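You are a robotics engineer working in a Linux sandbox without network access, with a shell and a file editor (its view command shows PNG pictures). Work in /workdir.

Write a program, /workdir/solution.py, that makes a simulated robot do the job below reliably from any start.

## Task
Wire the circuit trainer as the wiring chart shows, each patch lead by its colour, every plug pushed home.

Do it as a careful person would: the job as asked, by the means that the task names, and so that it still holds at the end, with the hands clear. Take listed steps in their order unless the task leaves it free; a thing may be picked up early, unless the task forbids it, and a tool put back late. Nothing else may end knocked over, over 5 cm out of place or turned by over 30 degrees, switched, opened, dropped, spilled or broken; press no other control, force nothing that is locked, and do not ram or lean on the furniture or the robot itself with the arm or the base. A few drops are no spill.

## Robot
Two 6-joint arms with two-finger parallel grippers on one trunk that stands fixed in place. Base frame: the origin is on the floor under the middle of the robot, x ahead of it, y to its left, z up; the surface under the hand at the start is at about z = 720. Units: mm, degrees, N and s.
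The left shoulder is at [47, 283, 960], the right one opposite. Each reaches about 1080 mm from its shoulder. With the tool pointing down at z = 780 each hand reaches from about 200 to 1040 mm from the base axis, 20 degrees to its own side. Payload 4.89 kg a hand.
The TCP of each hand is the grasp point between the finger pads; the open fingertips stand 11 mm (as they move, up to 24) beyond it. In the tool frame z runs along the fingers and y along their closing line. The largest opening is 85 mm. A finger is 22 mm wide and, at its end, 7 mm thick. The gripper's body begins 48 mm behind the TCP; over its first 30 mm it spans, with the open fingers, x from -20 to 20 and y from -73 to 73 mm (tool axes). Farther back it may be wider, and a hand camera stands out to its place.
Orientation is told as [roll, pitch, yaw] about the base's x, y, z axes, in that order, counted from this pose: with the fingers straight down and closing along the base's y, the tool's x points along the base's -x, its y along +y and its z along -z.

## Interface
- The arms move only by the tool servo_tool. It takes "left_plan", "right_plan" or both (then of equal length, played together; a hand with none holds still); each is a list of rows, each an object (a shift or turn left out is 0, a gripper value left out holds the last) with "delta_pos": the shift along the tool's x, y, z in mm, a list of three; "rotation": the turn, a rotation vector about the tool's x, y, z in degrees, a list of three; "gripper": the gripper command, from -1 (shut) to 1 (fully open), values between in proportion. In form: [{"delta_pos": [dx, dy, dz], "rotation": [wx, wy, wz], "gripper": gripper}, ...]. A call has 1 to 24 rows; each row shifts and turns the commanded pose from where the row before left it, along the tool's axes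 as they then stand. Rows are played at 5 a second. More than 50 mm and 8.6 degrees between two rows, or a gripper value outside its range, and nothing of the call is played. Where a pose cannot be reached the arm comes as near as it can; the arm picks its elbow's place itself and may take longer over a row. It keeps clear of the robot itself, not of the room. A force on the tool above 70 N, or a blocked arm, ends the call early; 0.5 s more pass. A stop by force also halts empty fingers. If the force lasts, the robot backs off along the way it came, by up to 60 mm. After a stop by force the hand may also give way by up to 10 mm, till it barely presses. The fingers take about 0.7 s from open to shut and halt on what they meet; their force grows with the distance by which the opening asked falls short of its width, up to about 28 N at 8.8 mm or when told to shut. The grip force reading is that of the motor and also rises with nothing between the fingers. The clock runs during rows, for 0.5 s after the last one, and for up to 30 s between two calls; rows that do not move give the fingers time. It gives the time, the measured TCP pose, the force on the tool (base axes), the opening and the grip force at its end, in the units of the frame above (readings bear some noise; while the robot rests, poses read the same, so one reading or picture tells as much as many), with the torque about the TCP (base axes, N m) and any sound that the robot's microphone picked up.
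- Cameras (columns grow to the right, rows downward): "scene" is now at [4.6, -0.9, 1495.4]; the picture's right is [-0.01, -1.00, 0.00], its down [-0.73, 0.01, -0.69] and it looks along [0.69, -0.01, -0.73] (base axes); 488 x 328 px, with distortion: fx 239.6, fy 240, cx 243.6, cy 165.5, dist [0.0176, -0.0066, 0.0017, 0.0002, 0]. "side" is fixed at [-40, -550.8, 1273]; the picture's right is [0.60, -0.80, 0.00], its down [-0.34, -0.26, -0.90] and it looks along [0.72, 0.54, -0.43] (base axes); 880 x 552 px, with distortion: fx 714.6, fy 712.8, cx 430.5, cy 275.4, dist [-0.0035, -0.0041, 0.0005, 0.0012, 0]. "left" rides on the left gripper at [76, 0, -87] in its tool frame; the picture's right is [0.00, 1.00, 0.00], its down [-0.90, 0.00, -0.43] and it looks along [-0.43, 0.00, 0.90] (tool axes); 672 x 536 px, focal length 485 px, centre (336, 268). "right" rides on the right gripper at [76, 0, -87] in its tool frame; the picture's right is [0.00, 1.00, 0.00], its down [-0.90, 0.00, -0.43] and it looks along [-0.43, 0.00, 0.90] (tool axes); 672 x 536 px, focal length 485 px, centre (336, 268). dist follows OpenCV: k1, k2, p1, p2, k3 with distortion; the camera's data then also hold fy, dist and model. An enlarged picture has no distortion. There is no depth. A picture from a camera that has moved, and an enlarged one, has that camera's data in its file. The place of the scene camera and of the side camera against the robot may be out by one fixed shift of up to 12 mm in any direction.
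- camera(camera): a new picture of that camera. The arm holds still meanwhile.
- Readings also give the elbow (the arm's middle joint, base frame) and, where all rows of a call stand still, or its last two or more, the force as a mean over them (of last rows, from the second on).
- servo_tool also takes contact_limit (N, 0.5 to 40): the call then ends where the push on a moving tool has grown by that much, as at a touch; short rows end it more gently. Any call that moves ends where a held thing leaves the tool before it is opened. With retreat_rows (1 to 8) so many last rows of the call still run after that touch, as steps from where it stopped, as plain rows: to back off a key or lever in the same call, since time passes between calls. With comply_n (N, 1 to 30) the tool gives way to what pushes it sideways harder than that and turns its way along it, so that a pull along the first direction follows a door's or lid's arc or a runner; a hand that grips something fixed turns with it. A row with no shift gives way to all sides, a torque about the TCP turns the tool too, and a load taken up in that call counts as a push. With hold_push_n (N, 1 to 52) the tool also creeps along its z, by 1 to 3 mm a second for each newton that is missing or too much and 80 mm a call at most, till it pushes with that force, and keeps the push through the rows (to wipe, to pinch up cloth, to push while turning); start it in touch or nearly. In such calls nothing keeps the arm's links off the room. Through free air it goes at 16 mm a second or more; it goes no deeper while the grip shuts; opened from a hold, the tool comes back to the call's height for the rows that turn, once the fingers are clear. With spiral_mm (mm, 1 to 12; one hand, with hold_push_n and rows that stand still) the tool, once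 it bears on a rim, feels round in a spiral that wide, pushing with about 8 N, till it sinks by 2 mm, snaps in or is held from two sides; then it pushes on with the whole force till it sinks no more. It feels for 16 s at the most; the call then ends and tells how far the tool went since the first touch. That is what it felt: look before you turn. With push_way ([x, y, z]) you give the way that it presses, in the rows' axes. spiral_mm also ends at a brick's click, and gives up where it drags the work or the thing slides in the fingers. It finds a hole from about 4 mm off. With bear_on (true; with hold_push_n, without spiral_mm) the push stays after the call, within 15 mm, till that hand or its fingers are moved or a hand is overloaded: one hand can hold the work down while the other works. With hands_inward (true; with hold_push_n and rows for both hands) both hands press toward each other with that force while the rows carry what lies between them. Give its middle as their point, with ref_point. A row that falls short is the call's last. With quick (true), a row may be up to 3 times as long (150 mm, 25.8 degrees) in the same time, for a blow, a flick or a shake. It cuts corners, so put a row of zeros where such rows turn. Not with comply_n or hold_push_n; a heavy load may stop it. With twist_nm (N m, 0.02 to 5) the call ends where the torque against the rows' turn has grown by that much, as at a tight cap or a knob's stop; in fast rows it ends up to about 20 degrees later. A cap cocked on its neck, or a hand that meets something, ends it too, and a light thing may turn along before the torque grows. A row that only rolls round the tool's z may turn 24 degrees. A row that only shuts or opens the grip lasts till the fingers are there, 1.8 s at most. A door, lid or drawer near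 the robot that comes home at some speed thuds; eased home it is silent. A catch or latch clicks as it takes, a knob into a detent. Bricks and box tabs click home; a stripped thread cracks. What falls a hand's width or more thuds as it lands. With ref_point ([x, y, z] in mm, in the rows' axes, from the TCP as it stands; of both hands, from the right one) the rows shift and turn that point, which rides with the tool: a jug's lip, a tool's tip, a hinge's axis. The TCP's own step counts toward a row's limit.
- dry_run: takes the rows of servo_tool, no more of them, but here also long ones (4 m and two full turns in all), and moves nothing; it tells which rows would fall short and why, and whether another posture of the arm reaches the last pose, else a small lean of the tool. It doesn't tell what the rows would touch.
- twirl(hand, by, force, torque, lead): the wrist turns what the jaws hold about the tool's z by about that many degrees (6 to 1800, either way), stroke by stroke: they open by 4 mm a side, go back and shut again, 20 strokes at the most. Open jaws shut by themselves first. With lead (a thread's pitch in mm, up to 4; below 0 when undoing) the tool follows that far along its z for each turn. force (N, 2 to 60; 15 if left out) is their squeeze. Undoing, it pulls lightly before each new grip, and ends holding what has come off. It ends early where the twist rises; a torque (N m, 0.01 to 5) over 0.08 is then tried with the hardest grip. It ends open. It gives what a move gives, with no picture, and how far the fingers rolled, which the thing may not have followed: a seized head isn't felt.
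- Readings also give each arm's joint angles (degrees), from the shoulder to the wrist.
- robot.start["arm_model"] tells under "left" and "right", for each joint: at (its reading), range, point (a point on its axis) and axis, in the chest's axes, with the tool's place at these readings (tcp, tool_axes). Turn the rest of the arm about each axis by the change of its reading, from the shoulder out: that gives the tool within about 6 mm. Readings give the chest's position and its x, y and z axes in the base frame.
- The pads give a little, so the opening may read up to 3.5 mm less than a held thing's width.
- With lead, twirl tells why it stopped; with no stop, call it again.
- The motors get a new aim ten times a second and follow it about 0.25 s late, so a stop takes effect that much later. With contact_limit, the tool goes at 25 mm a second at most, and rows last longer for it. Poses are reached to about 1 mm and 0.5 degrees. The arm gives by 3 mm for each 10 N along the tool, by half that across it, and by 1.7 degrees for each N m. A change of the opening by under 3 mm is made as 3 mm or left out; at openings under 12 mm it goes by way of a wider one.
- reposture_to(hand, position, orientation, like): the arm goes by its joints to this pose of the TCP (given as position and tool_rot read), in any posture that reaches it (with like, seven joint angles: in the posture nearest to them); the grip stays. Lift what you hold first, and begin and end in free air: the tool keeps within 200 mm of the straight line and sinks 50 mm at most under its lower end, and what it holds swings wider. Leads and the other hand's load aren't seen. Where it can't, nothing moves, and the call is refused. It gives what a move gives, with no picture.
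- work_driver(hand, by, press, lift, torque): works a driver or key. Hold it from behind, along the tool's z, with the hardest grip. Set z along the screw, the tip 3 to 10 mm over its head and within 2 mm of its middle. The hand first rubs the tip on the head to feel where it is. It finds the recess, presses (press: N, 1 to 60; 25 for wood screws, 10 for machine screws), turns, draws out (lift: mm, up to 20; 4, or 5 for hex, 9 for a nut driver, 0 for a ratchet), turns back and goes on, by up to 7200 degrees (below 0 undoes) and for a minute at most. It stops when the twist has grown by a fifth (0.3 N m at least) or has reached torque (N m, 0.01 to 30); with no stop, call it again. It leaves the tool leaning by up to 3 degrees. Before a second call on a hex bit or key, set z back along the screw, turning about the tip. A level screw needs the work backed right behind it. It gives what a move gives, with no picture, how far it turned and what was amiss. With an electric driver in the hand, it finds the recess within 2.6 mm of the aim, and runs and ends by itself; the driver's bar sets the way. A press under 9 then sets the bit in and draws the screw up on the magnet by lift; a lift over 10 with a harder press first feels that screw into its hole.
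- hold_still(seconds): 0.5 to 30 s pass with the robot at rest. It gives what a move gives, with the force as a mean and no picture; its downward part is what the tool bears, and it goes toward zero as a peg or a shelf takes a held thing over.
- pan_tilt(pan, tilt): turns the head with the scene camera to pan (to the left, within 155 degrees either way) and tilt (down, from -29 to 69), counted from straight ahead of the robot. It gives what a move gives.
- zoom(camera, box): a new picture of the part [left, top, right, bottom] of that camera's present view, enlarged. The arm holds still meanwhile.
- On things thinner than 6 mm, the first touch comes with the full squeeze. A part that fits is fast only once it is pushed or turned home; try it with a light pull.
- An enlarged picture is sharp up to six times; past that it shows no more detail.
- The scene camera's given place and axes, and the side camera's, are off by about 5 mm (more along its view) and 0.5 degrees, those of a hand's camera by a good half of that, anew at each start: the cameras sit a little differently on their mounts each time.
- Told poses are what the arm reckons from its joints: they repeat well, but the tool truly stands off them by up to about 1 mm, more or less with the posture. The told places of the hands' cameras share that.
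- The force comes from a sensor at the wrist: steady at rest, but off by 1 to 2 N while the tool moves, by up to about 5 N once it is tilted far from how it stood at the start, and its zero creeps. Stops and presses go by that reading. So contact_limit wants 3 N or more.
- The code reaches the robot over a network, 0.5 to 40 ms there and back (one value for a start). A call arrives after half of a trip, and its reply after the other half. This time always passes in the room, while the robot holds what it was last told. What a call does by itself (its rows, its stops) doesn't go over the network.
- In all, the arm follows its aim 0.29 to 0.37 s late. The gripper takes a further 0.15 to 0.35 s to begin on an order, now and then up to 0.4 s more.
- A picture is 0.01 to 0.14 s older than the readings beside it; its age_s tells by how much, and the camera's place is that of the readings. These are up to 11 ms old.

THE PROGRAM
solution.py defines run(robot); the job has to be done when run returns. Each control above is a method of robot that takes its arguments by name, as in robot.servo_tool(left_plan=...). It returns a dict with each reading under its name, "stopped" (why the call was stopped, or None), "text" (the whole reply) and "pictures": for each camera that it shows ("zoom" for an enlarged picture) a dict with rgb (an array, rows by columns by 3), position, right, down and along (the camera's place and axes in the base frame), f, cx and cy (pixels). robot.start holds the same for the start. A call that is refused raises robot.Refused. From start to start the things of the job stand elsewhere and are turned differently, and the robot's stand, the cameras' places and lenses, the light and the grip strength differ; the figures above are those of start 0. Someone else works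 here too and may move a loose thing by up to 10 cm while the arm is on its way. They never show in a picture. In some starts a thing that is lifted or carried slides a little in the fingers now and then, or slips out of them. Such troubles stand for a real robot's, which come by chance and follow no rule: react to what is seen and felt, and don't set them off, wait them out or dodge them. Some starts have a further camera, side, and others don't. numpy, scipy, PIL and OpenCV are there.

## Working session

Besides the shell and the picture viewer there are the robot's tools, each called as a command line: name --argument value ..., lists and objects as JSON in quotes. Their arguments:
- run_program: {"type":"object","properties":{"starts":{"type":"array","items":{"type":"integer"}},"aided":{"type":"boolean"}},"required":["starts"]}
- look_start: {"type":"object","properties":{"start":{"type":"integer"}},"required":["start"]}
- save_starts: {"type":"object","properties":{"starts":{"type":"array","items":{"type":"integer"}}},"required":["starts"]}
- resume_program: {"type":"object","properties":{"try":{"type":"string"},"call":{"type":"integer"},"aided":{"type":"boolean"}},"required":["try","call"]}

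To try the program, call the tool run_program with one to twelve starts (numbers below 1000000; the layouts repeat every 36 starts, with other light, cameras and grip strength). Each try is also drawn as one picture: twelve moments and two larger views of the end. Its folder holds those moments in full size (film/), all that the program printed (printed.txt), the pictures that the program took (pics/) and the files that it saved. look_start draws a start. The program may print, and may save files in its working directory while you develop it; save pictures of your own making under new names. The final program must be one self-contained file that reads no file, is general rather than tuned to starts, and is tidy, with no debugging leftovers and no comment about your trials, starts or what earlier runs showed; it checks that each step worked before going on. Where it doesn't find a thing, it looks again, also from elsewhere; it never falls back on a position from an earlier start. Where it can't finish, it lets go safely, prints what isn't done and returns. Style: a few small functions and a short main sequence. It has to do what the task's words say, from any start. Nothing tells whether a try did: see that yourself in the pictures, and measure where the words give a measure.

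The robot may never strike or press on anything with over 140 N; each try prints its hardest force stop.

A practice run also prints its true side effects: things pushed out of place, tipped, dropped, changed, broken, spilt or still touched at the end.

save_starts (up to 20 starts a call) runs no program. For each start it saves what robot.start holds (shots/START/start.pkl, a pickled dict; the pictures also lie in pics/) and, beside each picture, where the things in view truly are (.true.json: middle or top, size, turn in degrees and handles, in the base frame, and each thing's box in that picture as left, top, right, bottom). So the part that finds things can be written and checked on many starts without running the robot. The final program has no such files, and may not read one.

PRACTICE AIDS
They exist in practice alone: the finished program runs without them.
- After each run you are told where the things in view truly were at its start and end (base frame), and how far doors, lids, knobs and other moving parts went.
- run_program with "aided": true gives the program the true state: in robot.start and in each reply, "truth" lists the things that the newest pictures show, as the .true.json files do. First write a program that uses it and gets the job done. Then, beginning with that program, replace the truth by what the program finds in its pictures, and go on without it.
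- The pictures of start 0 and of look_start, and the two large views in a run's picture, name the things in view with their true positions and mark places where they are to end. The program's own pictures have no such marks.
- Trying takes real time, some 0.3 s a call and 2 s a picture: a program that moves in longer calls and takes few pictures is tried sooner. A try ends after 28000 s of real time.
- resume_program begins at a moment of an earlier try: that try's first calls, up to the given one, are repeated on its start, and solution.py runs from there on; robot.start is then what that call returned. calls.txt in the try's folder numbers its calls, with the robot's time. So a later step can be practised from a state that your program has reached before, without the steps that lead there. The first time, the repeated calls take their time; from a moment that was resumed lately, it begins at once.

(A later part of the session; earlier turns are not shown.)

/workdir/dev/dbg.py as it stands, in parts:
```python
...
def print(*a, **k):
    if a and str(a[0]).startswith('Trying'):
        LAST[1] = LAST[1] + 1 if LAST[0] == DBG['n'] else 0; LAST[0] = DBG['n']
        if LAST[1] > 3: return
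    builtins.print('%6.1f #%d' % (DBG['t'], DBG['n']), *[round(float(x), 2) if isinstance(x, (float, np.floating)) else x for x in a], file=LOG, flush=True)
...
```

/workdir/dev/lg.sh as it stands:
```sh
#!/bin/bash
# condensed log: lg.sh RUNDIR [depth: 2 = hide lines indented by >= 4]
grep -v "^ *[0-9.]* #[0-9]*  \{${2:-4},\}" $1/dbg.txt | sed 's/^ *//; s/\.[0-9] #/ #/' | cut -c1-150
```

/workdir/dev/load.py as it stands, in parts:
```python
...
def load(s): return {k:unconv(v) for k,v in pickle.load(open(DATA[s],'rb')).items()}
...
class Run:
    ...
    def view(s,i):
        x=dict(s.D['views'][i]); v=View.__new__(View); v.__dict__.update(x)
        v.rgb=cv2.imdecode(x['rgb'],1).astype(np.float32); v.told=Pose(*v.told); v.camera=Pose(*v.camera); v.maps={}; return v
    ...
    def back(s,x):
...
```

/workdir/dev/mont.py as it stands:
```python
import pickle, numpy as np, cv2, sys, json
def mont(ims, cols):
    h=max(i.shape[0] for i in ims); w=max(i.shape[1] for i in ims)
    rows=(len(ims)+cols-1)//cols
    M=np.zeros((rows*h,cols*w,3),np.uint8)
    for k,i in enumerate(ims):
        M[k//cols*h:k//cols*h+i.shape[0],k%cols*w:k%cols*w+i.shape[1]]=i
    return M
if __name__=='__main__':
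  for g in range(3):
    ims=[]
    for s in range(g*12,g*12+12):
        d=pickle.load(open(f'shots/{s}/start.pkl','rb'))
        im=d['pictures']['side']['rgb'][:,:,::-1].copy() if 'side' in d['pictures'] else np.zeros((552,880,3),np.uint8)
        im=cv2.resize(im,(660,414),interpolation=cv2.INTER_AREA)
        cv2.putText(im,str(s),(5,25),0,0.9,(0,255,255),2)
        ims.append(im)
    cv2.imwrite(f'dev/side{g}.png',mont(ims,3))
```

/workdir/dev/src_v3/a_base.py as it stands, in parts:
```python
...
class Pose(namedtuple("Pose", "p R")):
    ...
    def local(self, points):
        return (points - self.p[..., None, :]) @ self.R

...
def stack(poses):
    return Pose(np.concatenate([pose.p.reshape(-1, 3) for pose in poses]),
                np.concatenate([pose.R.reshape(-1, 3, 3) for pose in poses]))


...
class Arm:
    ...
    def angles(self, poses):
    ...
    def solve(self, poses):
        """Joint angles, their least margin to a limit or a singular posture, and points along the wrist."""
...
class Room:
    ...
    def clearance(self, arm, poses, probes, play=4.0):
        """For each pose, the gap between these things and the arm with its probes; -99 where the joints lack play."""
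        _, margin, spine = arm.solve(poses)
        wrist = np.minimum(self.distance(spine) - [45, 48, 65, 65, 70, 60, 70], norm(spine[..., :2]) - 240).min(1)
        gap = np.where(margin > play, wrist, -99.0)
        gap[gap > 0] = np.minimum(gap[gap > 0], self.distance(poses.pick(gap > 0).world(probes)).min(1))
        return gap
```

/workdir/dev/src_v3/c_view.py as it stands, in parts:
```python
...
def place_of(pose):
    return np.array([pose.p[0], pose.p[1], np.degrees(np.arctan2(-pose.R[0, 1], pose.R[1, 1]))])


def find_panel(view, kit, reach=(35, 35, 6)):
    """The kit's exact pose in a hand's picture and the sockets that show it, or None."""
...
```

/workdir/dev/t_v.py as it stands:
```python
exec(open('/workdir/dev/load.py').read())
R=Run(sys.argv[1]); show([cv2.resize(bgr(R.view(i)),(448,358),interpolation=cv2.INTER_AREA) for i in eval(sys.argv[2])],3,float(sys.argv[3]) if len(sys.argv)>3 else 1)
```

View /workdir/runs/020_start52/film.png

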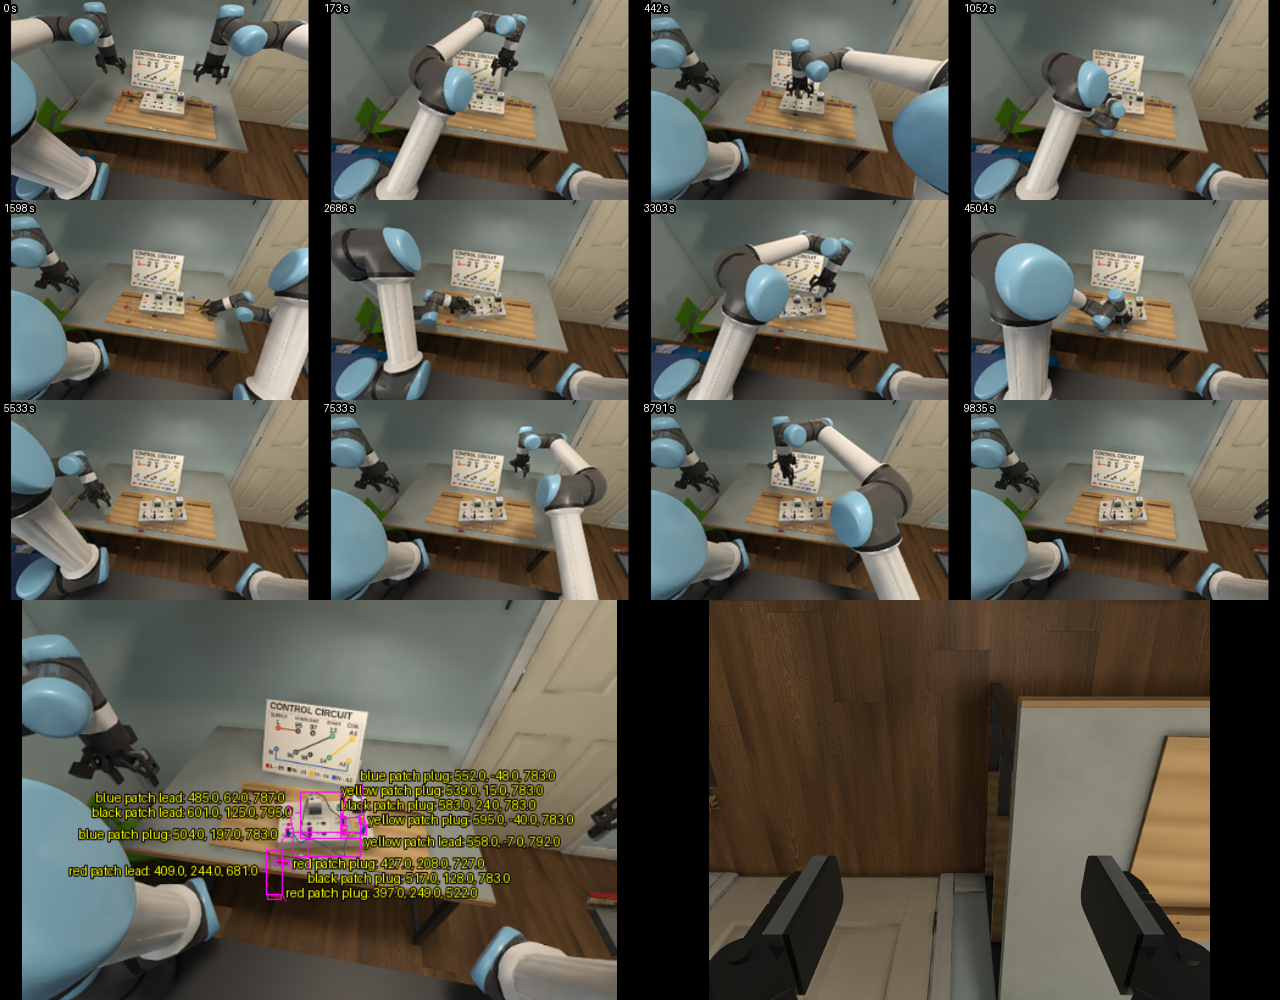

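```bash
cd /workdir && dev/lg.sh runs/020_start52 | grep -vE "(blue|yellow|red|black) v.*[0-9] $" | sed -n '71,150p' | cut -c1-140 | sed 's/stopped in row//; s/the force on the tool changed.*/FORCE/'; cat > dev/t_kit.py <<'E'
exec(open('/workdir/dev/load.py').read())
R=Run(sys.argv[1]); last=None
for e in R.events:
    if e['name']=='check_panel' and e['t']<float(sys.argv[2]):
        room=R.back(e['args'])[0].room; out=[]
        for k in range(4):
            v=R.view(e['v']+k)
            f=find_panel(v,room.kit,(35,35,9))
            out.append('%s n%d'%((place_of(f[0])-place_of(room.kit)).round(1),len(f[1])) if f else '-')
        print(int(e['t']),v.side[0],place_of(room.kit).round(1),' '.join(out))
E
python dev/t_kit.py 020_start52 3400
```

```text
2347 #1510 Trying again: the plug did not go home in socket N
2361 #1525 e379 PANEL v269 home 14 A1 A2  PROUD NPROUD 13 cov 95:12 cov 96:13
2361 #1525 e388 SWEEP 96
2401 #1545 e389 PANEL v273 home A1 A2  PROUD NPROUD 13 cov 95:11 cov 14:25
2432 #1565 e398 PANEL v277 home 13 A1 A2  PROUD N cov 95:11 cov 14:23
2442 #1578 e409 PLAN l black -101,40,-37 -> None slack 80 cost 21.2/5.7 tilt 4
2460 #1586 Trying again: the left hand did not arrive ( 4 (left hand): FORCE
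2481 #1603 e410 PANEL v285 home A1 A2  PROUD NPROUD 13 cov 14:19
2515 #1623 e419 PANEL v289 home 13 A1 A2  PROUD N cov 14:22
2525 #1636 e430 PLAN l black -75,19,6 -> 96 lean 29 cost 14.5/7.8 tilt 61
2563 #1651   set in 96 pecks 1 at 0.3 0.4 depth 13.1 boot -9,4,0
2578 #1659 Trying again: the plug did not go home in socket 96
2595 #1674 e435 PANEL v299 home 13 A1 A2   cov 95:60 cov 14:5
2605 #1687 e446 PLAN l black -46,45,12 -> 96 lean 59 cost 15.2/6.2 tilt 57
2763 #1784   STOP  10 (left hand): the held thing left the tool; the commanded pose is now the measured 
2763 #1784 Trying again: the left hand did not arrive ( 10 (left hand): the held thing left the tool; the commanded pose is no
2778 #1799 e450 PANEL v309 home A1 A2  PROUD 13 cov 95:50 cov 14:1
2810 #1819 e459 PANEL v313 home 13 A1 A2   cov 95:53 cov 14:3
2834 #1842 e472 PLAN l red 14,268,-32 -> L lean 14 cost 2.1/1.3 tilt 54
3013 #1940   laid at -67,314,-13 tilt 57
3019 #1943 Trying again: the pin did not find socket L
3036 #1958 e477 PANEL v326 home 13 A1 A2   cov 95:53 cov 14:1
3047 #1971 e488 PLAN l red -85,332,-33 -> L lean 29 cost 3.6/2.2 tilt 44
3222 #2067   laid at -185,127,-17 tilt 57
3228 #2070 Trying again: the pin did not find socket L
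3247 #2085 e493 PANEL v336 home 13 A1 A2   cov 95:49 cov 14:1
3417 #2274 Trying again: no loose plug could be found and reached
3428 #2286 e532 PANEL v398 home 13 A1 A2   cov 95:46
3604 #2474 Trying again: no loose plug could be found and reached
3615 #2486 e571 PANEL v460 home 13 A1 A2   cov 95:44
3790 #2674 Trying again: no loose plug could be found and reached
3801 #2686 e610 PANEL v522 home 13 A1 A2   cov 95:45
3978 #2874 Trying again: no loose plug could be found and reached
3988 #2886 e649 PANEL v584 home 13 A1 A2   cov 95:50
4077 #2983 e674 PLAN r red -182,144,-31 -> None lean -120 cost 25.8/5.3 tilt 15
4092 #2990 Trying again: the fingers did not close on the plug
4111 #3005 e676 PANEL v618 home 13 A1 A2   cov 95:46
4135 #3028 e689 PLAN r yellow -69,-59,28 -> 14 lean 14 cost 6.8/1.1 tilt 15
4151 #3034   STOP  1 (right hand): the held thing left the tool; the commanded pose is now the measured 
4152 #3035 Trying again: the right hand was  2 (right hand): FORCE
4169 #3051 e691 PANEL v630 home 13 A1 A2   cov 95:45
4192 #3074 e704 PLAN r yellow -68,-60,15 -> 14 lean 14 cost 9.9/7.1 tilt 15
4224 #3086   laid at -194,-39,-13 tilt 58
4230 #3089 Trying again: the right hand did not arrive ( 1 (right hand): FORCE
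4246 #3104 e707 PANEL v642 home 13 A2  PROUD 14PROUD A1PROUD N cov 95:14
4294 #3130 e716 PANEL v646 home 13 14 A1 A2  PROUD N cov 95:15
4329 #3151 e725 PANEL v650 home 13 14 A1 A2 N   cov 95:13
4386 #3210 e744 PLAN l black -98,25,-28 -> None slack 26 cost 17.8/7.3 tilt 57
4407 #3218 Trying again: the left hand did not arrive ( 7 (left hand): FORCE
4430 #3235 e745 PANEL v672 home 14 A1 A2 N  PROUD 13 cov L:2
4461 #3255 e754 PANEL v676 home 13 14 A1 A2 N   cov L:1 cov 95:1
4480 #3278 e767 PLAN l black -98,-17,-23 -> None slack 10 cost 18.8/5.8 tilt 11
4498 #3286 Trying again: the left hand did not arrive ( 2 (left hand): FORCE
4520 #3303 e768 PANEL v687 home 14 A1 A2 N  PROUD 13 
4552 #3323 e777 PANEL v691 home 13 14 A1 A2 N   
4576 #3348 e790 PLAN r black -101,-11,-28 -> None slack 56 cost 21.8/6.3 tilt 15
4594 #3356 Trying again: the right hand did not arrive ( 2 (right hand): FORCE
4612 #3373 e791 PANEL v702 home 14 A1 A2 N  PROUD 13 cov 95:4
4648 #3393 e800 PANEL v706 home 13 14 A1 A2 N   cov 95:4
4674 #3418 e813 PLAN l black -101,-11,4 -> 96 lean 45 cost 13.3/6.8 tilt 65
4813 #3498   set in 96 pecks 23 at -5.7 -1.9 depth 8.5 boot -9,-3,-0
4841 #3520 e818 PANEL v719 home 13 14 96 A1 A2 N   cov L:1 cov 95:2
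4990 #3686 Trying again: no loose plug could be found and reached
5001 #3698 e853 PANEL v775 home 13 14 96 A1 A2 N   cov 95:4
5155 #3866 Trying again: no loose plug could be found and reached
5166 #3878 e888 PANEL v831 home 13 14 96 A1 A2 N   cov 95:3
5328 #4056 Trying again: no loose plug could be found and reached
5339 #4068 e925 PANEL v890 home 13 14 96 A1 A2 N   cov 95:3
5501 #4246 Trying again: no loose plug could be found and reached
5512 #4258 e962 PANEL v949 home 13 14 96 A1 A2 N   cov 95:4
5675 #4436 Trying again: no loose plug could be found and reached
5686 #4448 e999 PANEL v1008 home 13 14 96 A1 A2 N   cov 95:4
5848 #4626 Trying again: no loose plug could be found and reached
5859 #4638 e1036 PANEL v1067 home 13 14 96 A1 A2 N   cov 95:3
6021 #4816 Trying again: no loose plug could be found and reached
6032 #4828 e1073 PANEL v1126 home 13 14 96 A1 A2 N   cov 95:4
6147 #4878 e1082 PANEL v1130 home 13 14 96 A1 A2 N   cov 95:4
6309 #5056 Trying again: no loose plug could be found and reached
6320 #5068 e1119 PANEL v1189 home 13 14 96 A1 N  PROUD A2 cov 95:4
6482 #5246 Trying again: no loose plug could be found and reached
53 r [666.4  91.9  -1.2] [-0.3  0.  -0. ] n10 [-0.3  0.3  0. ] n10 [-0.2  0.2 -0. ] n10 [0.3 0.3 0. ] n10
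161 l [667.   92.1  -1.2] [-0.  0.  0.] n10 [ 0.5 -0.1  0. ] n10 [ 0.1 -0.3 -0. ] n10 [-0.1 -0.1 -0. ] n10
239 l [667.   92.1  -1.2] [ 0.1 -0.2  0. ] n10 [ 0.6 -0.2  0. ] n10 [ 0.4 -0.3  0. ] n10 [ 0.1 -0.2 -0. ] n10
311 l [667.   92.1  -1.2] [-1.8  0.8  0.8] n10 [-1.8  0.6  0.8] n10 [-1.6  0.7  0.8] n10 [-2.1  0.5  0.8] n10
342 l [667.   92.1  -1.2] [-1.7  0.8  0.8] n10 [-1.4  0.5  0.8] n10 [-1.4  0.7  0.7] n10 [-1.9  0.5  0.7] n10
489 r [666.4  91.9  -1.2] [-3.6  1.6  1.4] n10 [-3.9  1.8  1.4] n10 [-3.7  1.7  1.4] n10 [-3.5  1.7  1.4] n10
529 r [666.4  91.9  -1.2] [-3.4  1.8  1.4] n10 [-3.9  1.9  1.4] n10 [-3.7  1.7  1.4] n10 [-3.5  1.2  1.4] n10
582 l [667.   92.1  -1.2] [-7.7  2.6  2.9] n10 [-7.6  2.5  2.9] n10 [-7.5  2.6  2.9] n10 [-7.8  2.5  2.9] n10
620 l [667.   92.1  -1.2] [-7.8  2.7  2.9] n10 [-7.7  2.7  2.9] n10 [-7.6  2.7  2.9] n10 [-7.8  2.2  2.9] n10
658 l [667.   92.1  -1.2] [-8.   2.7  2.9] n10 [-7.6  2.6  3. ] n10 [-7.6  2.3  2.9] n10 [-7.7  2.3  2.9] n10
697 l [667.   92.1  -1.2] [-7.8  2.6  2.9] n10 [-7.4  2.8  3. ] n10 [-7.6  2.7  2.9] n10 [-7.8  2.7  2.9] n10
914 l [667.   92.1  -1.2] [-7.9  2.5  2.9] n10 [-7.4  2.4  2.9] n10 [-7.4  2.6  2.9] n10 [-7.8  2.7  2.9] n10
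942 l [667.   92.1  -1.2] [-7.7  2.6  2.9] n10 [-7.3  2.4  2.9] n10 [-7.6  2.4  3. ] n10 [-7.7  2.4  2.9] n10
1154 l [667.   92.1  -1.2] [-7.8  2.6  2.9] n10 [-7.4  2.8  2.9] n10 [-7.7  2.8  2.9] n10 [-7.6  2.4  2.9] n10
1364 l [667.   92.1  -1.2] [-7.3  2.6  2.9] n10 [-7.6  2.6  2.9] n10 [-7.5  2.4  2.9] n10 [-7.6  2.4  2.9] n10
1507 r [666.4  91.9  -1.2] [-7.6  2.9  3. ] n10 [-7.9  3.2  3. ] n10 [-7.7  3.2  2.9] n10 [-7.5  2.6  2.9] n10
1675 r [666.4  91.9  -1.2] [-7.6  3.   3. ] n10 [-7.7  3.3  2.9] n10 [-7.8  2.9  2.9] n10 [-7.5  3.1  2.9] n9
1845 r [666.4  91.9  -1.2] [-7.5  3.   2.9] n9 [-7.9  3.2  2.9] n10 [-7.7  3.2  2.9] n10 [-7.5  2.9  3. ] n8
1925 r [666.4  91.9  -1.2] [-7.7  3.2  3.1] n9 [-7.8  3.7  3. ] n9 [-7.7  3.1  2.8] n8 [-7.1  2.6  3. ] n8
1964 r [666.4  91.9  -1.2] [-7.4  3.1  3.1] n9 [-7.8  3.7  3. ] n9 [-7.6  2.7  2.9] n8 [-7.2  3.   3. ] n8
2085 l [667.   92.1  -1.2] [-7.5  2.9  3.1] n9 [-7.1  2.8  2.9] n7 [-7.5  2.7  2.9] n7 [-7.2  2.7  3.1] n9
2120 l [667.   92.1  -1.2] [-7.4  2.9  3. ] n8 [-7.3  3.   2.9] n7 [-7.2  2.9  2.9] n7 [-7.4  3.   3. ] n9
2216 l [667.   92.1  -1.2] [-7.5  3.2  3. ] n8 [-6.8  3.5  3. ] n9 [-7.4  3.   2.9] n8 [-7.4  3.   2.9] n7
2350 l [659.5  95.3   1.8] [-0.1  0.1  0. ] n8 [ 0.4  0.3 -0. ] n8 [ 0.3 -0.1 -0.1] n10 [ 0.2  0.1 -0. ] n9
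2390 l [659.5  95.3   1.8] [ 0.2  0.1 -0. ] n9 [ 0.6 -0.2 -0. ] n9 [ 0.2  0.2 -0.1] n9 [ 0.2 -0.1 -0. ] n9
2421 l [659.5  95.3   1.8] [ 0.1 -0.1 -0. ] n8 [ 0.2 -0.  -0. ] n9 [ 0.4 -0.2 -0.2] n9 [ 0.3 -0.1 -0. ] n9
2470 l [659.5  95.3   1.8] [-27.   -1.7   9.1] n9 [-26.6  -1.7   9.2] n8 [-27.   -1.6   9.1] n8 [-27.1  -1.8   9.2] n9
2502 l [632.5  93.5  10.9] [-0.3  0.1 -0. ] n10 [ 0.3 -0.   0. ] n9 [-0.  0. -0.] n9 [-0.2 -0.1  0. ] n9
2581 l [632.5  93.5  10.9] [-8.8  1.7  3. ] n10 [-8.1  1.5  3.1] n8 [-8.3  1.4  3. ] n9 [-8.7  1.2  3. ] n9
2766 l [632.5  93.5  10.9] [-8.7  1.5  3. ] n10 [-8.3  1.4  3.1] n8 [-8.6  1.4  3. ] n10 [-8.5  1.5  3.1] n9
2799 l [632.5  93.5  10.9] [-8.7  1.4  3. ] n10 [-8.5  1.4  3. ] n8 [-8.6  1.5  3. ] n8 [-8.7  1.3  3.1] n9
3023 l [632.5  93.5  10.9] [-8.6  1.9  3. ] n10 [-8.3  1.2  3.1] n8 [-8.6  1.4  3. ] n9 [-8.7  1.2  3.1] n9
3233 l [632.5  93.5  10.9] [-8.9  1.5  3. ] n10 [-8.2  1.4  3.1] n7 [-8.6  1.4  3. ] n8 [-8.8  1.7  3.1] n9
```

```bash
cd /workdir && python dev/t_v.py 020_start52 "(24,34,38,45,46,86,98,99,285)"; dev/lg.sh runs/020_start52 9 | awk '{split($2,a,"#"); if ((a[2]>=71 && a[2]<=106)||(a[2]>=193&&a[2]<=203)) print}' | cut -c1-120
```

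```text
79 #71 e14 PLAN l black -5,253,-38 -> 96 lean 59 cost 8.4/6.0 tilt 30
88 #75     look e15 v22 [0.5 0.6 0.4] ang 0 s0.98 
93 #77       force [-1.  -0.8  1.2] z -74.3 w 12.7
110 #82     look e16 v23 [3.  0.2 1.8] ang 0 s0.96 
141 #98   set in 96 pecks 5 at 0.8 0.9 depth 4.6 boot -7,7,0
149 #102       force [-0.6 -1.1 -0.1] z 57.4 w 0.0
158 #106 Trying again: the plug did not go home in socket 96
272 #193 e52 PLAN l black 77,178,-32 -> None slack 21 cost 11.6/3.6 tilt 28
284 #198       force [ 0.6 -1.1  0.3] z -63.6 w 2.4
300 #201 Trying again: the left hand did not arrive (stopped in row 9 (left hand): the force on the tool changed by as m
```

View /workdir/dev/a.png

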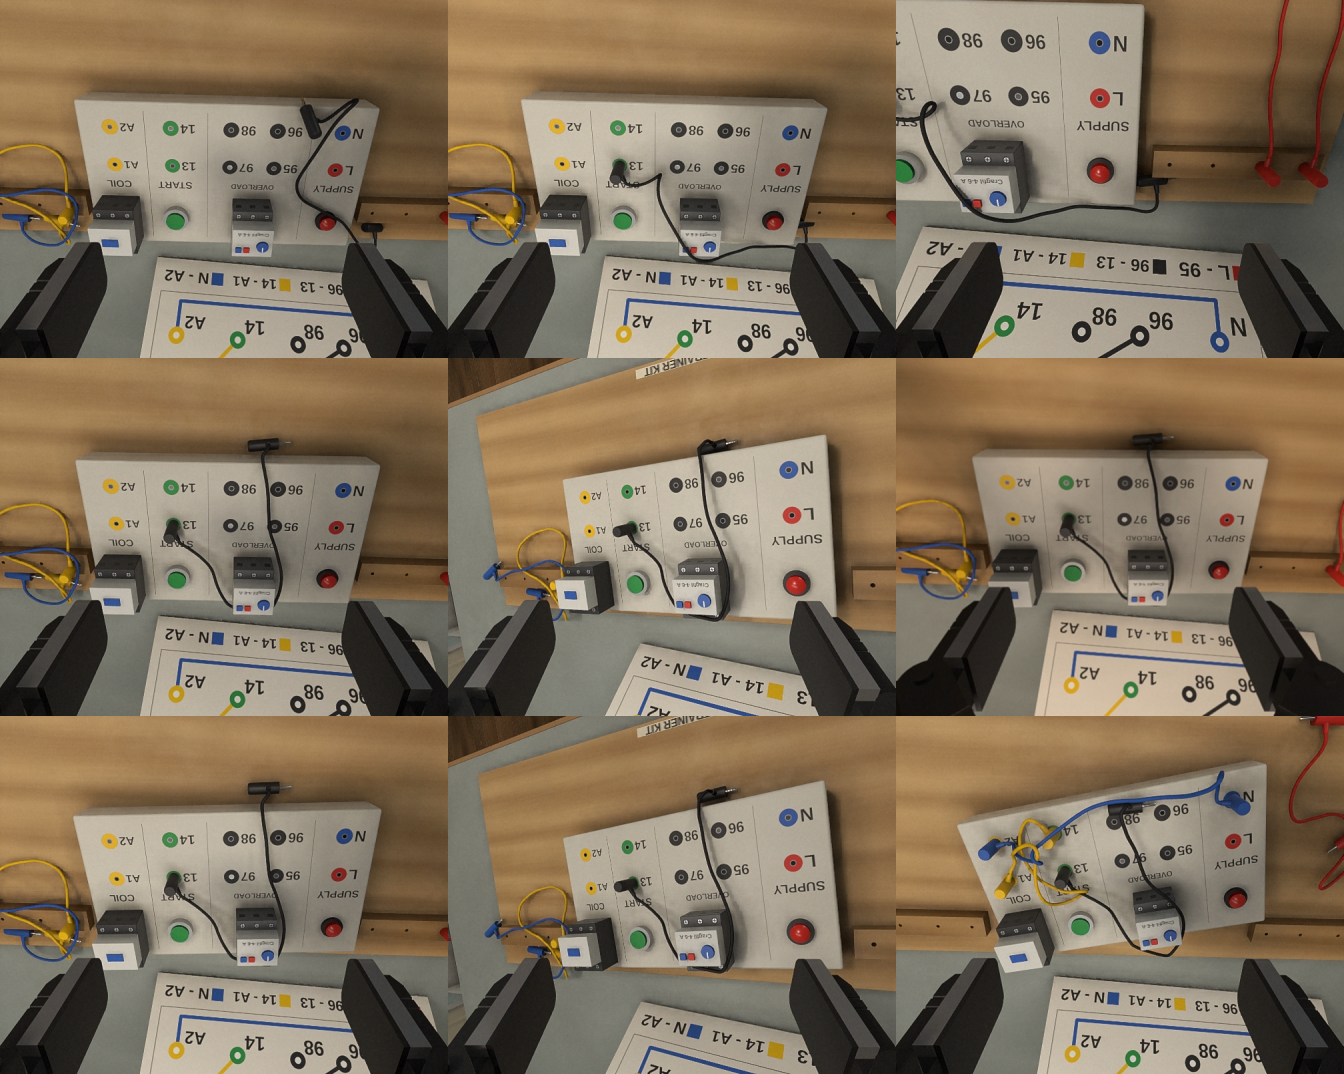

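```bash
cd /workdir && dev/lg.sh runs/020_start52 | awk '{split($2,a,"#"); if ((a[2]>=1958 && a[2]<=2274)||(a[2]>=2886&&a[2]<=2990)||(a[2]>=3698&&a[2]<=3866)) print}' | grep -E " red |laid" | cut -c1-150; python dev/t_v.py 020_start52 "(330,333,340,341,343,344)"; for s in 49 50 51 53 54 55 56 57 58 59 60; do echo "== $s $(grep -c SWEEP runs/020_start$s/dbg.txt) sweeps"; grep -E "Trying|STOP|heard|Not done" runs/020_start$s/dbg.txt | grep -v snap | sed 's/^ *//' | cut -c1-130; done
```

```text
3047 #1970 e486 red v330+4 @-63,306 -85,332,-33 pin -9,3,-3 s0.91 
3047 #1971 e488 PLAN l red -85,332,-33 -> L lean 29 cost 3.6/2.2 tilt 44
3222 #2067   laid at -185,127,-17 tilt 57
3257 #2097 e502 red v340+4 @-187,122 
3271 #2111 e504 red v344+4 @-280,-0 -187,152,-28 pin -4,-2,9 s0.33 
3280 #2124 e506 red v344+7 @-187,152 
3294 #2138 e508 red v351+4 @-120,260 
3303 #2150 e510 red v355+4 @-80,0 
3313 #2162 e512 red v359+4 @60,290 -127,211,27 pin -5,-7,-6 s0.36 
3325 #2172 e514 red v359+7 @-127,211 
3335 #2184 e516 red v366+4 @130,110 
3348 #2198 e518 red v370+4 @-120,-260 
3359 #2210 e520 red v374+4 @130,-110 
3372 #2224 e522 red v378+4 @20,480 
3382 #2236 e524 red v382+4 @200,340 
3396 #2250 e526 red v386+4 @60,-290 
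3407 #2262 e528 red v390+4 @200,-340 
3417 #2274 e530 red v394+4 @20,-480 
4004 #2900 e658 red v588+4 @-126,210 
4013 #2912 e660 red v592+4 @-120,260 
4022 #2924 e662 red v596+4 @60,290 -127,208,27 pin 5,4,8 s0.40 
4032 #2934 e664 red v596+7 @-127,208 
4042 #2946 e666 red v603+4 @-80,0 -177,145,-30 pin 1,-7,7 s0.33  | 28,133,17 pin 4,-0,-9 s0.33 
4054 #2956 e668 red v603+7 @-74,139 
4068 #2970 e670 red v610+4 @-280,-0 -187,146,-30 pin -4,-7,6 s0.56 
4077 #2982 e672 red v610+7 @-187,146 -182,144,-31 pin -1,-8,6 s0.35 
4077 #2983 e674 PLAN r red -182,144,-31 -> None lean -120 cost 25.8/5.3 tilt 15
5017 #3712 e862 red v779+4 @-147,143 
5026 #3724 e864 red v783+4 @-120,260 
5036 #3736 e866 red v787+4 @-80,0 
5050 #3750 e868 red v791+4 @-280,-0 
5063 #3764 e870 red v795+4 @60,290 
5073 #3776 e872 red v799+4 @130,110 
5089 #3790 e874 red v803+4 @130,-110 
5102 #3804 e876 red v807+4 @20,480 
5112 #3816 e878 red v811+4 @200,340 
5125 #3830 e880 red v815+4 @-120,-260 
5135 #3842 e882 red v819+4 @60,-290 
5145 #3854 e884 red v823+4 @200,-340 
5155 #3866 e886 red v827+4 @20,-480 
== 49 0 sweeps
196.4 #130 Trying again: the plug did not go home in socket 96
576.6 #366 Trying again: the plug did not go home in socket L
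615.8 #390 Trying again: the plug did not go home in socket L
841.2 #571 Trying again: the fingers did not close on the plug
== 50 0 sweeps
95.2 #77 Trying again: the fingers did not close on the plug
== 51 1 sweeps
661.7 #402 Trying again: the plug did not go home in socket A1
826.8 #508 Trying again: the fingers did not close on the plug
869.8 #542 Trying again: the fingers did not close on the plug
913.7 #576 Trying again: the fingers did not close on the plug
== 53 4 sweeps
226.8 #154 Trying again: the fingers did not close on the plug
1253.1 #743 Trying again: there is no clear way for the right hand
== 54 1 sweeps
803.1 #497 Trying again: the plug did not go home in socket N
886.2 #559 Trying again: the fingers met something on their way to the plug
== 55 3 sweeps
95.3 #80   STOP stopped in row 2 (left hand): the held thing left the tool; the commanded pose is now the measured o
95.3 #80 Trying again: the left hand did not arrive (stopped in row 2 (left hand): the held thing left the tool; the commanded pos
1022.9 #643   STOP stopped in row 4 (right hand): the held thing left the tool; the commanded pose is now the measured 
1022.9 #643 Trying again: the right hand was stopped in row 4 (right hand): the held thing left the tool; the commanded pose is no
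1067.0 #678   STOP stopped in row 5 (right hand): the held thing left the tool; the commanded pose is now the measured 
1067.0 #678 Trying again: the right hand was stopped in row 5 (right hand): the held thing left the tool; the commanded pose is no
1348.9 #851 Trying again: there is no clear way for the right hand
1350.8 #852 Trying again: the panel could not be looked at
1353.8 #854 Trying again: there is no clear way for the right hand
1355.8 #855 Trying again: the panel could not be looked at
1358.8 #857 Trying again: there is no clear way for the right hand
1360.6 #858 Trying again: the panel could not be looked at
1363.4 #860 Trying again: there is no clear way for the right hand
1365.3 #861 Trying again: the panel could not be looked at
1368.4 #863 Trying again: there is no clear way for the right hand
1370.3 #864 Trying again: the panel could not be looked at
1373.2 #866 Trying again: there is no clear way for the right hand
1375.1 #867 Trying again: the panel could not be looked at
1378.1 #869 Trying again: there is no clear way for the right hand
1380.0 #870 Trying again: the panel could not be looked at
1382.8 #872 Trying again: there is no clear way for the right hand
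1384.6 #873 Trying again: the panel could not be looked at
1387.6 #875 Trying again: there is no clear way for the right hand
1389.5 #876 Trying again: the panel could not be looked at
1392.5 #878 Trying again: there is no clear way for the right hand
1394.5 #879 Trying again: the panel could not be looked at
1397.5 #881 Trying again: there is no clear way for the right hand
1399.4 #882 Trying again: the panel could not be looked at
1402.4 #884 Trying again: there is no clear way for the right hand
1404.4 #885 Trying again: the panel could not be looked at
1407.4 #887 Trying again: there is no clear way for the right hand
1409.3 #888 Trying again: the panel could not be looked at
1412.4 #890 Trying again: there is no clear way for the right hand
1414.1 #891 Trying again: the panel could not be looked at
1417.1 #893 Trying again: there is no clear way for the right hand
1418.8 #894 Trying again: the panel could not be looked at
1421.9 #896 Trying again: there is no clear way for the right hand
1422.8 #897 Trying again: there is no clear way for the right hand
1423.7 #898 Trying again: there is no clear way for the right hand
1424.7 #899 Trying again: there is no clear way for the right hand
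1425.6 #900 Trying again: there is no clear way for the right hand
1426.5 #901 Trying again: there is no clear way for the right hand
1427.4 #902 Trying again: there is no clear way for the right hand
1429.2 #903 Trying again: the panel could not be looked at
1432.2 #905 Trying again: there is no clear way for the right hand
1434.0 #906 Trying again: the panel could not be looked at
1436.8 #908 Trying again: there is no clear way for the right hand
1438.7 #909 Trying again: the panel could not be looked at
1441.7 #911 Trying again: there is no clear way for the right hand
1443.6 #912 Trying again: the panel could not be looked at
1446.7 #914 Trying again: there is no clear way for the right hand
1448.6 #915 Trying again: the panel could not be looked at
1451.6 #917 Trying again: there is no clear way for the right hand
1453.3 #918 Trying again: the panel could not be looked at
1456.3 #920 Trying again: there is no clear way for the right hand
1458.1 #921 Trying again: the panel could not be looked at
1461.1 #923 Trying again: there is no clear way for the right hand
1462.8 #924 Trying again: the panel could not be looked at
1465.9 #926 Trying again: there is no clear way for the right hand
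1467.8 #927 Trying again: the panel could not be looked at
1470.8 #929 Trying again: there is no clear way for the right hand
1472.8 #930 Trying again: the panel could not be looked at
1475.8 #932 Trying again: there is no clear way for the right hand
1477.7 #933 Trying again: the panel could not be looked at
1480.5 #935 Trying again: there is no clear way for the right hand
1482.3 #936 Trying again: the panel could not be looked at
1485.3 #938 Trying again: there is no clear way for the right hand
1487.0 #939 Trying again: the panel could not be looked at
1489.8 #941 Trying again: there is no clear way for the right hand
1491.8 #942 Trying again: the panel could not be looked at
1494.8 #944 Trying again: there is no clear way for the right hand
1496.7 #945 Trying again: the panel could not be looked at
1499.8 #947 Trying again: there is no clear way for the right hand
1501.7 #948 Trying again: the panel could not be looked at
1504.8 #950 Trying again: there is no clear way for the right hand
1506.7 #951 Trying again: the panel could not be looked at
1509.7 #953 Trying again: there is no clear way for the right hand
1511.6 #954 Trying again: the panel could not be looked at
1515.5 #956 Trying again: there is no clear way for the right hand
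1517.5 #957 Trying again: the panel could not be looked at
1521.3 #959 Trying again: there is no clear way for the right hand
1523.1 #960 Trying again: the panel could not be looked at
1525.9 #962 Trying again: there is no clear way for the right hand
1527.6 #963 Trying again: the panel could not be looked at
1530.4 #965 Trying again: there is no clear way for the right hand
1532.2 #966 Trying again: the panel could not be looked at
1532.2 #966 Trying again: there is no clear way for the right hand
1532.2 #966 Not done, no plug is home in N
== 56 1 sweeps
90.0 #77 Trying again: the fingers did not close on the plug
1046.7 #657 Trying again: the pin did not find socket A1
1162.4 #730 Trying again: the plug did not go home in socket A1
1205.3 #754 Trying again: the plug did not go home in socket A1
== 57 1 sweeps
253.2 #173 Trying again: the fingers met something on their way to the plug
== 58 0 sweeps
804.8 #503 Trying again: the fingers did not close on the plug
850.9 #538 Trying again: the fingers did not close on the plug
951.4 #600 Trying again: the plug did not go home in socket A2
== 59 6 sweeps
214.8 #153 Trying again: the fingers did not close on the plug
== 60 3 sweeps
466.3 #296 Trying again: the plug did not go home in socket 95
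856.5 #533   heard : thud
1190.7 #727 Trying again: the fingers did not close on the plug
```

View /workdir/dev/a.png

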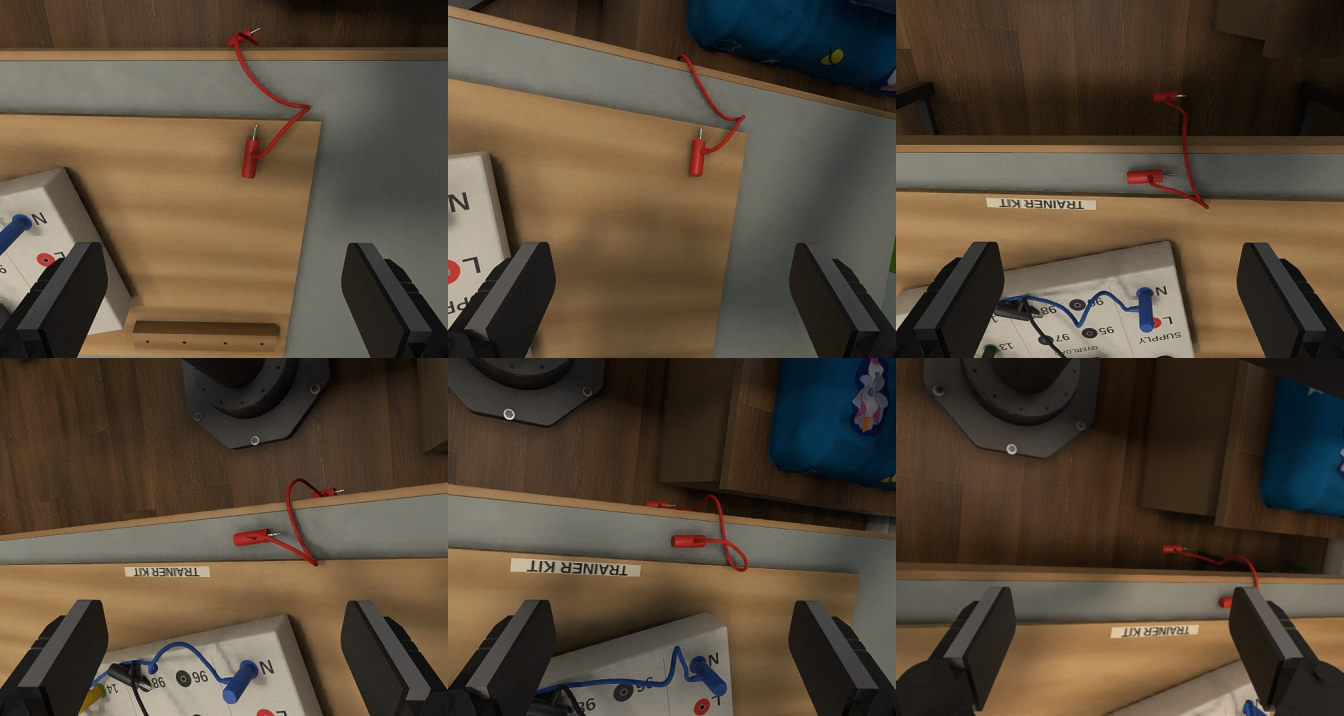

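```bash
cd /workdir && dev/lg.sh runs/020_start55 9 | awk '{split($2,a,"#"); if ((a[2]>=828 && a[2]<=853)) print}' | cut -c1-150; dev/lg.sh runs/020_start53 9 | awk '{split($2,a,"#"); if ((a[2]>=720 && a[2]<=750)) print}' | cut -c1-150; cat > dev/t_x.py <<'E'
exec(open('/workdir/dev/load.py').read())
R=Run('020_start55')
for e in R.events:
    if e['n']>=828 and e['n']<856 and e['name'] in('set_in','let_go','check_panel'):
        a=R.back(e['args']); h=a[0].hand if e['name']=='check_panel' else a[0]
        if e['name']!='let_go': room=a[0].room if e['name']=='check_panel' else a[1]
        j,m,sp=h.arm.solve(stack([h.aim])); print(e['n'],e['name'],room.kit.local(h.aim.p[None])[0],h.aim.R[:,2],'joints',j[0].round(),'margin',m,'angles',h.arm.angles(stack([h.aim]))[0][0].round(),'clear',room.clearance(h.arm,stack([h.aim]),h.probes,0))
print(h.arm.range)
E
python dev/t_x.py
```

```text
1290 #831 e244 blue v174+4 @-40,-330 -65,-270,-37 pin 0,10,-1 s0.81 
1290 #832 e246 PLAN r blue -65,-270,-37 -> N lean 29 cost 7.0/1.7 tilt 57
1299 #836     look e247 v178 [-0.7 -0.1 -0.2] ang 0 s0.94 
1304 #838       force [-0.7  0.8  0.8] z -78.3 w 12.8
1329 #843     look e248 v179 [0.  0.4 0.2] ang 0 s0.54 
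1340 #847       heard : snap
1340 #847       force [ 0.2 -0.9 13.2] z -21.2 w 12.8
1340 #847   set in N pecks 1 at 0.2 0.2 depth 14.1 boot -3,-9,0
1348 #851       force [ 0.9  1.9 -1.1] z 57.1 w 0.0
1348 #851 Trying again: there is no clear way for the right hand
1350 #852 Trying again: the panel could not be looked at
1227 #723       force [ 0.7  2.6 -1.9] z 56.7 w 0.0
1234 #726       force [-0.1 -1.  10.6] z -0.5 w 0.0
1235 #727       force [-1.4 -2.8 19.5] z -0.6 w 0.0
1248 #741       stand L fill 1.00 s0.89 [-0.1 -0.2 -1.6]
1248 #741       stand 95 fill 1.00 s0.90 [ 0.3 -0.2 -1.2]
1248 #741       stand 13 fill 1.00 s0.93 [ 0.4 -0.4 -1.3]
1248 #741       stand 96 fill 0.95 s0.75 [ 0.4 -0.5 -0.2]
1248 #741       stand A1 fill 1.00 s0.85 [-0.6  0.4 -0.6]
1248 #741       stand 14 fill 0.94 s0.83 [ 0.5 -0.1 -1.5]
1248 #741       stand N fill 1.00 s0.83 [-0.1  0.1 -2.1]
1248 #741       stand A2 fill 1.00 s0.80 [ 0.6 -0.4 -0.2]
1248 #741 e223 PANEL v147 home 13 14 95 96 A1 A2 L N   
1253 #743       force [ 0.6  0.6 -0.9] z 167.0 w 0.0
1253 #743 Trying again: there is no clear way for the right hand
1268 #747       force [-0.3 -0.4 10.1] z -0.5 w 0.0
1270 #748       force [-2.8 -0.5 19.4] z -0.6 w 0.0
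843 set_in [-46.42 120.83  95.82] [-0.48  0.13 -0.87] joints [  30.   67.   25.   70.   69. -139.] margin [9.91] angles [  30.   67.   25.   20.  -69. -139.] clear [38.73]
847 let_go [-46.77 122.22  29.72] [-0.48  0.13 -0.87] joints [  30.   69.   30.   77.   69. -139.] margin [15.35] angles [  30.   69.   30.   13.  -69. -139.] clear [-21.14]
851 check_panel [-29.69 118.19 115.  ] [-0.48  0.13 -0.87] joints [  30.   72.   11.   61.   69. -140.] margin [-3.88] angles [  30.   72.   11.   29.  -69. -140.] clear [-99.]
854 check_panel [-29.69 118.19 115.  ] [-0.48  0.13 -0.87] joints [  30.   72.   11.   61.   69. -140.] margin [-3.88] angles [  30.   72.   11.   29.  -69. -140.] clear [-99.]
[[-170.  170.]
 [ -95.  112.]
 [   2.  164.]
 [ -66.  273.]
 [-170.  170.]
 [-175.  175.]]
```

```bash
cd /workdir && for s in 49 51 54 56 58 60; do echo "== $s"; dev/lg.sh runs/020_start$s 9 | grep -v -E "stand|drift| v[0-9]*\+|PANEL" | awk '{b[NR]=$0} /did not go home|did not find|thud/{n=0; for(i=NR-1;i>0&&b[i]!~/PLAN|Trying/;i--)n++; print b[i]; last=""; for(j=i+1;j<NR;j++){ if(b[j]~/force/){last=b[j]} else if (j>i+1) print b[j]}; print last; print $0}' | cut -c1-110; done; cat dev/exp.py dev/exp1.py
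```

```text
== 49
137 #108 e23 PLAN l black -96,297,-36 -> 96 lean 44 cost 5.9/4.1 tilt 50
169 #118     look e25 v31 [1.6 0.2 1.6] ang 0 s0.49 
181 #122   set in 96 pecks 1 at 1.4 -0.6 depth 15.9 boot -10,-2,-0
188 #126       force [-1.5 -1.   0.3] z 56.1 w 0.0
196 #130 Trying again: the plug did not go home in socket 96
504 #332 e92 PLAN l red 130,307,-46 -> L lean 29 cost 5.3/2.2 tilt 60
535 #342     look e94 v73 [-0.3  0.4 -0.2] ang 1 s0.75 
558 #355   set in L pecks 4 at 2.3 0.7 depth 7.2 boot -4,9,-0
575 #365       force [-11.1   2.4  49.9] z 4.7 w 0.0
576 #366 Trying again: the plug did not go home in socket L
576 #366 Trying again: the plug did not go home in socket L
615 #390       heard : snap
614 #389       force [-10.7   1.3  48.2] z 3.4 w 0.0
615 #390 Trying again: the plug did not go home in socket L
== 51
606 #377 e120 PLAN r yellow 54,-193,-8 -> A1 lean 14 cost 1.5/0.8 tilt 11
632 #387     look e122 v85 [ 0.3 -0.1  0.8] ang 1 s0.62 
643 #391   set in A1 pecks 1 at 1.2 -0.5 depth 9.5 boot -4,9,-0
660 #401       force [-10.3  -4.   50.1] z 5.1 w 0.0
661 #402 Trying again: the plug did not go home in socket A1
== 54
734 #474 e145 PLAN r blue 86,-259,-26 -> N lean 0 cost 1.3/0.8 tilt 22
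775 #485     look e147 v105 [0.1 0.1 1.2] ang 1 s0.54 
787 #489   set in N pecks 1 at 1.4 -0.1 depth 14.4 boot -8,5,-0
793 #493       force [ 0.4 -0.1 -1. ] z 56.5 w 0.0
803 #497 Trying again: the plug did not go home in socket N
== 56
876 #558 e157 PLAN r yellow -50,-274,-37 -> A1 lean 45 cost 3.6/2.7 tilt 46
902 #568     look e159 v118 [-0.2  0.3  0.1] ang 0 s0.91 
1040 #654   laid at -78,-246,-18 tilt 44
888 #564       force [ 1.2 -0.4  1.4] z -76.4 w 12.8
1046 #657 Trying again: the pin did not find socket A1
1107 #705 e182 PLAN r yellow -98,-241,-37 -> A1 lean 29 cost 3.2/1.7 tilt 57
1132 #715     look e184 v132 [-0.3 -0.1 -0.3] ang 0 s0.58 
1143 #719   set in A1 pecks 1 at 1.5 -0.2 depth 8.6 boot -4,9,0
1160 #729       force [-9.5 -4.  51.6] z 5.3 w 0.0
1162 #730 Trying again: the plug did not go home in socket A1
1162 #730 Trying again: the plug did not go home in socket A1
1203 #753       force [-9.9 -5.6 52.3] z 4.8 w 0.0
1205 #754 Trying again: the plug did not go home in socket A1
== 58
881 #566 e163 PLAN r blue -79,-254,-38 -> A2 lean 29 cost 7.2/4.6 tilt 60
909 #577     look e165 v121 [ 3.2 -1.8  5.5] ang 1 s0.63 
933 #590   set in A2 pecks 4 at 2.3 0.7 depth 8.0 boot -10,3,-0
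949 #599       force [-11.   -0.5  48.7] z 5.8 w 0.0
951 #600 Trying again: the plug did not go home in socket A2
== 60
406 #274 e76 PLAN l red 41,384,-46 -> 95 lean 29 cost 8.4/8.0 tilt 60
440 #284     look e78 v60 [-0.5  0.7 -0.6] ang 1 s0.92 
451 #288   set in 95 pecks 1 at 1.6 -0.4 depth 12.8 boot -9,-3,-0
458 #292       force [-0.1 -2.2  0.4] z 56.8 w 0.0
466 #296 Trying again: the plug did not go home in socket 95
811 #518 e151 PLAN r yellow 77,-213,-36 -> None slack 87 cost 14.0/6.0 tilt 44
846 #527   laid at -137,-147,-14 tilt 44
822 #523       force [ 1.3  3.6 -1.5] z -71.4 w 2.1
856 #533   heard : thud
def restore(robot, name, i):
    D = pickle.load(open('/workdir/runs/%s/dbg.pkl' % name, 'rb')); e = D['events'][i]; a = e['args']
    rb = Spy(robot); now = robot.start
    rb.start = dict(D['start'], pictures=pickle.load(open('/workdir/shots/0/start.pkl', 'rb'))['pictures'])
    h = Hand(rb, a[0][1]); h.reply = now; h.aim = h.pose; h.opening = 0.0
    room = Room(Pose(*a[1][1]), Pose(*a[1][2])); room.plugged = a[1][3]; room.prints = a[1][4]; h.kit = room.kit
    v = [v for v in D['views'][:e['v']] if v['side'] == h.side][-1]; told, cam = Pose(*v['told']), Pose(*v['camera'])
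    h.mount = np.r_[told.local(cam.p[None])[0], Rotation.from_matrix(told.R.T @ cam.R).as_rotvec(degrees=True)]; h.white = v['white']
    held = Plug(*a[3][1:]); h.load = held.surface
    return h, room, a[2], held, a[4]
def run(robot):
    h, room, colour, held, name = restore(robot, RUN, EV)
    socket = room.socket(name)
    axes = swing(h.aim.R @ held.pin, -UP) @ h.aim.R
    touch = Pose(socket - axes @ held.tip, axes)
    across = axes[:, 1]; along = square_to(axes @ (held.tip - CAMERA_AT), UP)
    def over(a, b):
        aim = touch.shifted(a * along + b * across)
        h.go(stretch(h.aim, h.aim.shifted(UP * max(aim.p[2] + 3 - h.aim.p[2], 0.1)), 5))
        h.go(stretch(h.aim, aim.shifted(3 * UP), 8)); h.go(stretch(h.aim, aim.shifted(3 * UP), 8))
        return aim
    def where():
        d = h.pose.p - touch.p
        return '(%.1f %.1f %.1f)' % (d @ along, d @ across, d[2])
    body(h, room, colour, held, over, where)
    pickle.dump(dict(DBG), open('dbg.pkl', 'wb'))
RUN, EV = '015_start4', 81
def body(h, room, colour, held, over, where):
    for a, b, s in ((2, 1, 4), (0, 0, 6), (7, -1, 6), (-2, 0, 8)):
        aim = over(a, b); t0 = DBG['t']
        r = h.play([{}] * 3, hold_push_n=14, spiral_mm=s, push_way=(-UP @ h.aim.R).tolist()); h.aim = h.pose
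        builtins.print(a, b, s, where(), '%.1fs' % (DBG['t'] - t0), h.force, r, [l[:260] for l in h.reply['text'].split('\n') if not l.startswith(('left_', 'right_', 't:', 'chest', 'head'))])
        over(0, 0); h2, _ = find_in_hand(h, room, colour, held); builtins.print('tip moved', (h2.tip - held.tip).round(1), h2.score)
```

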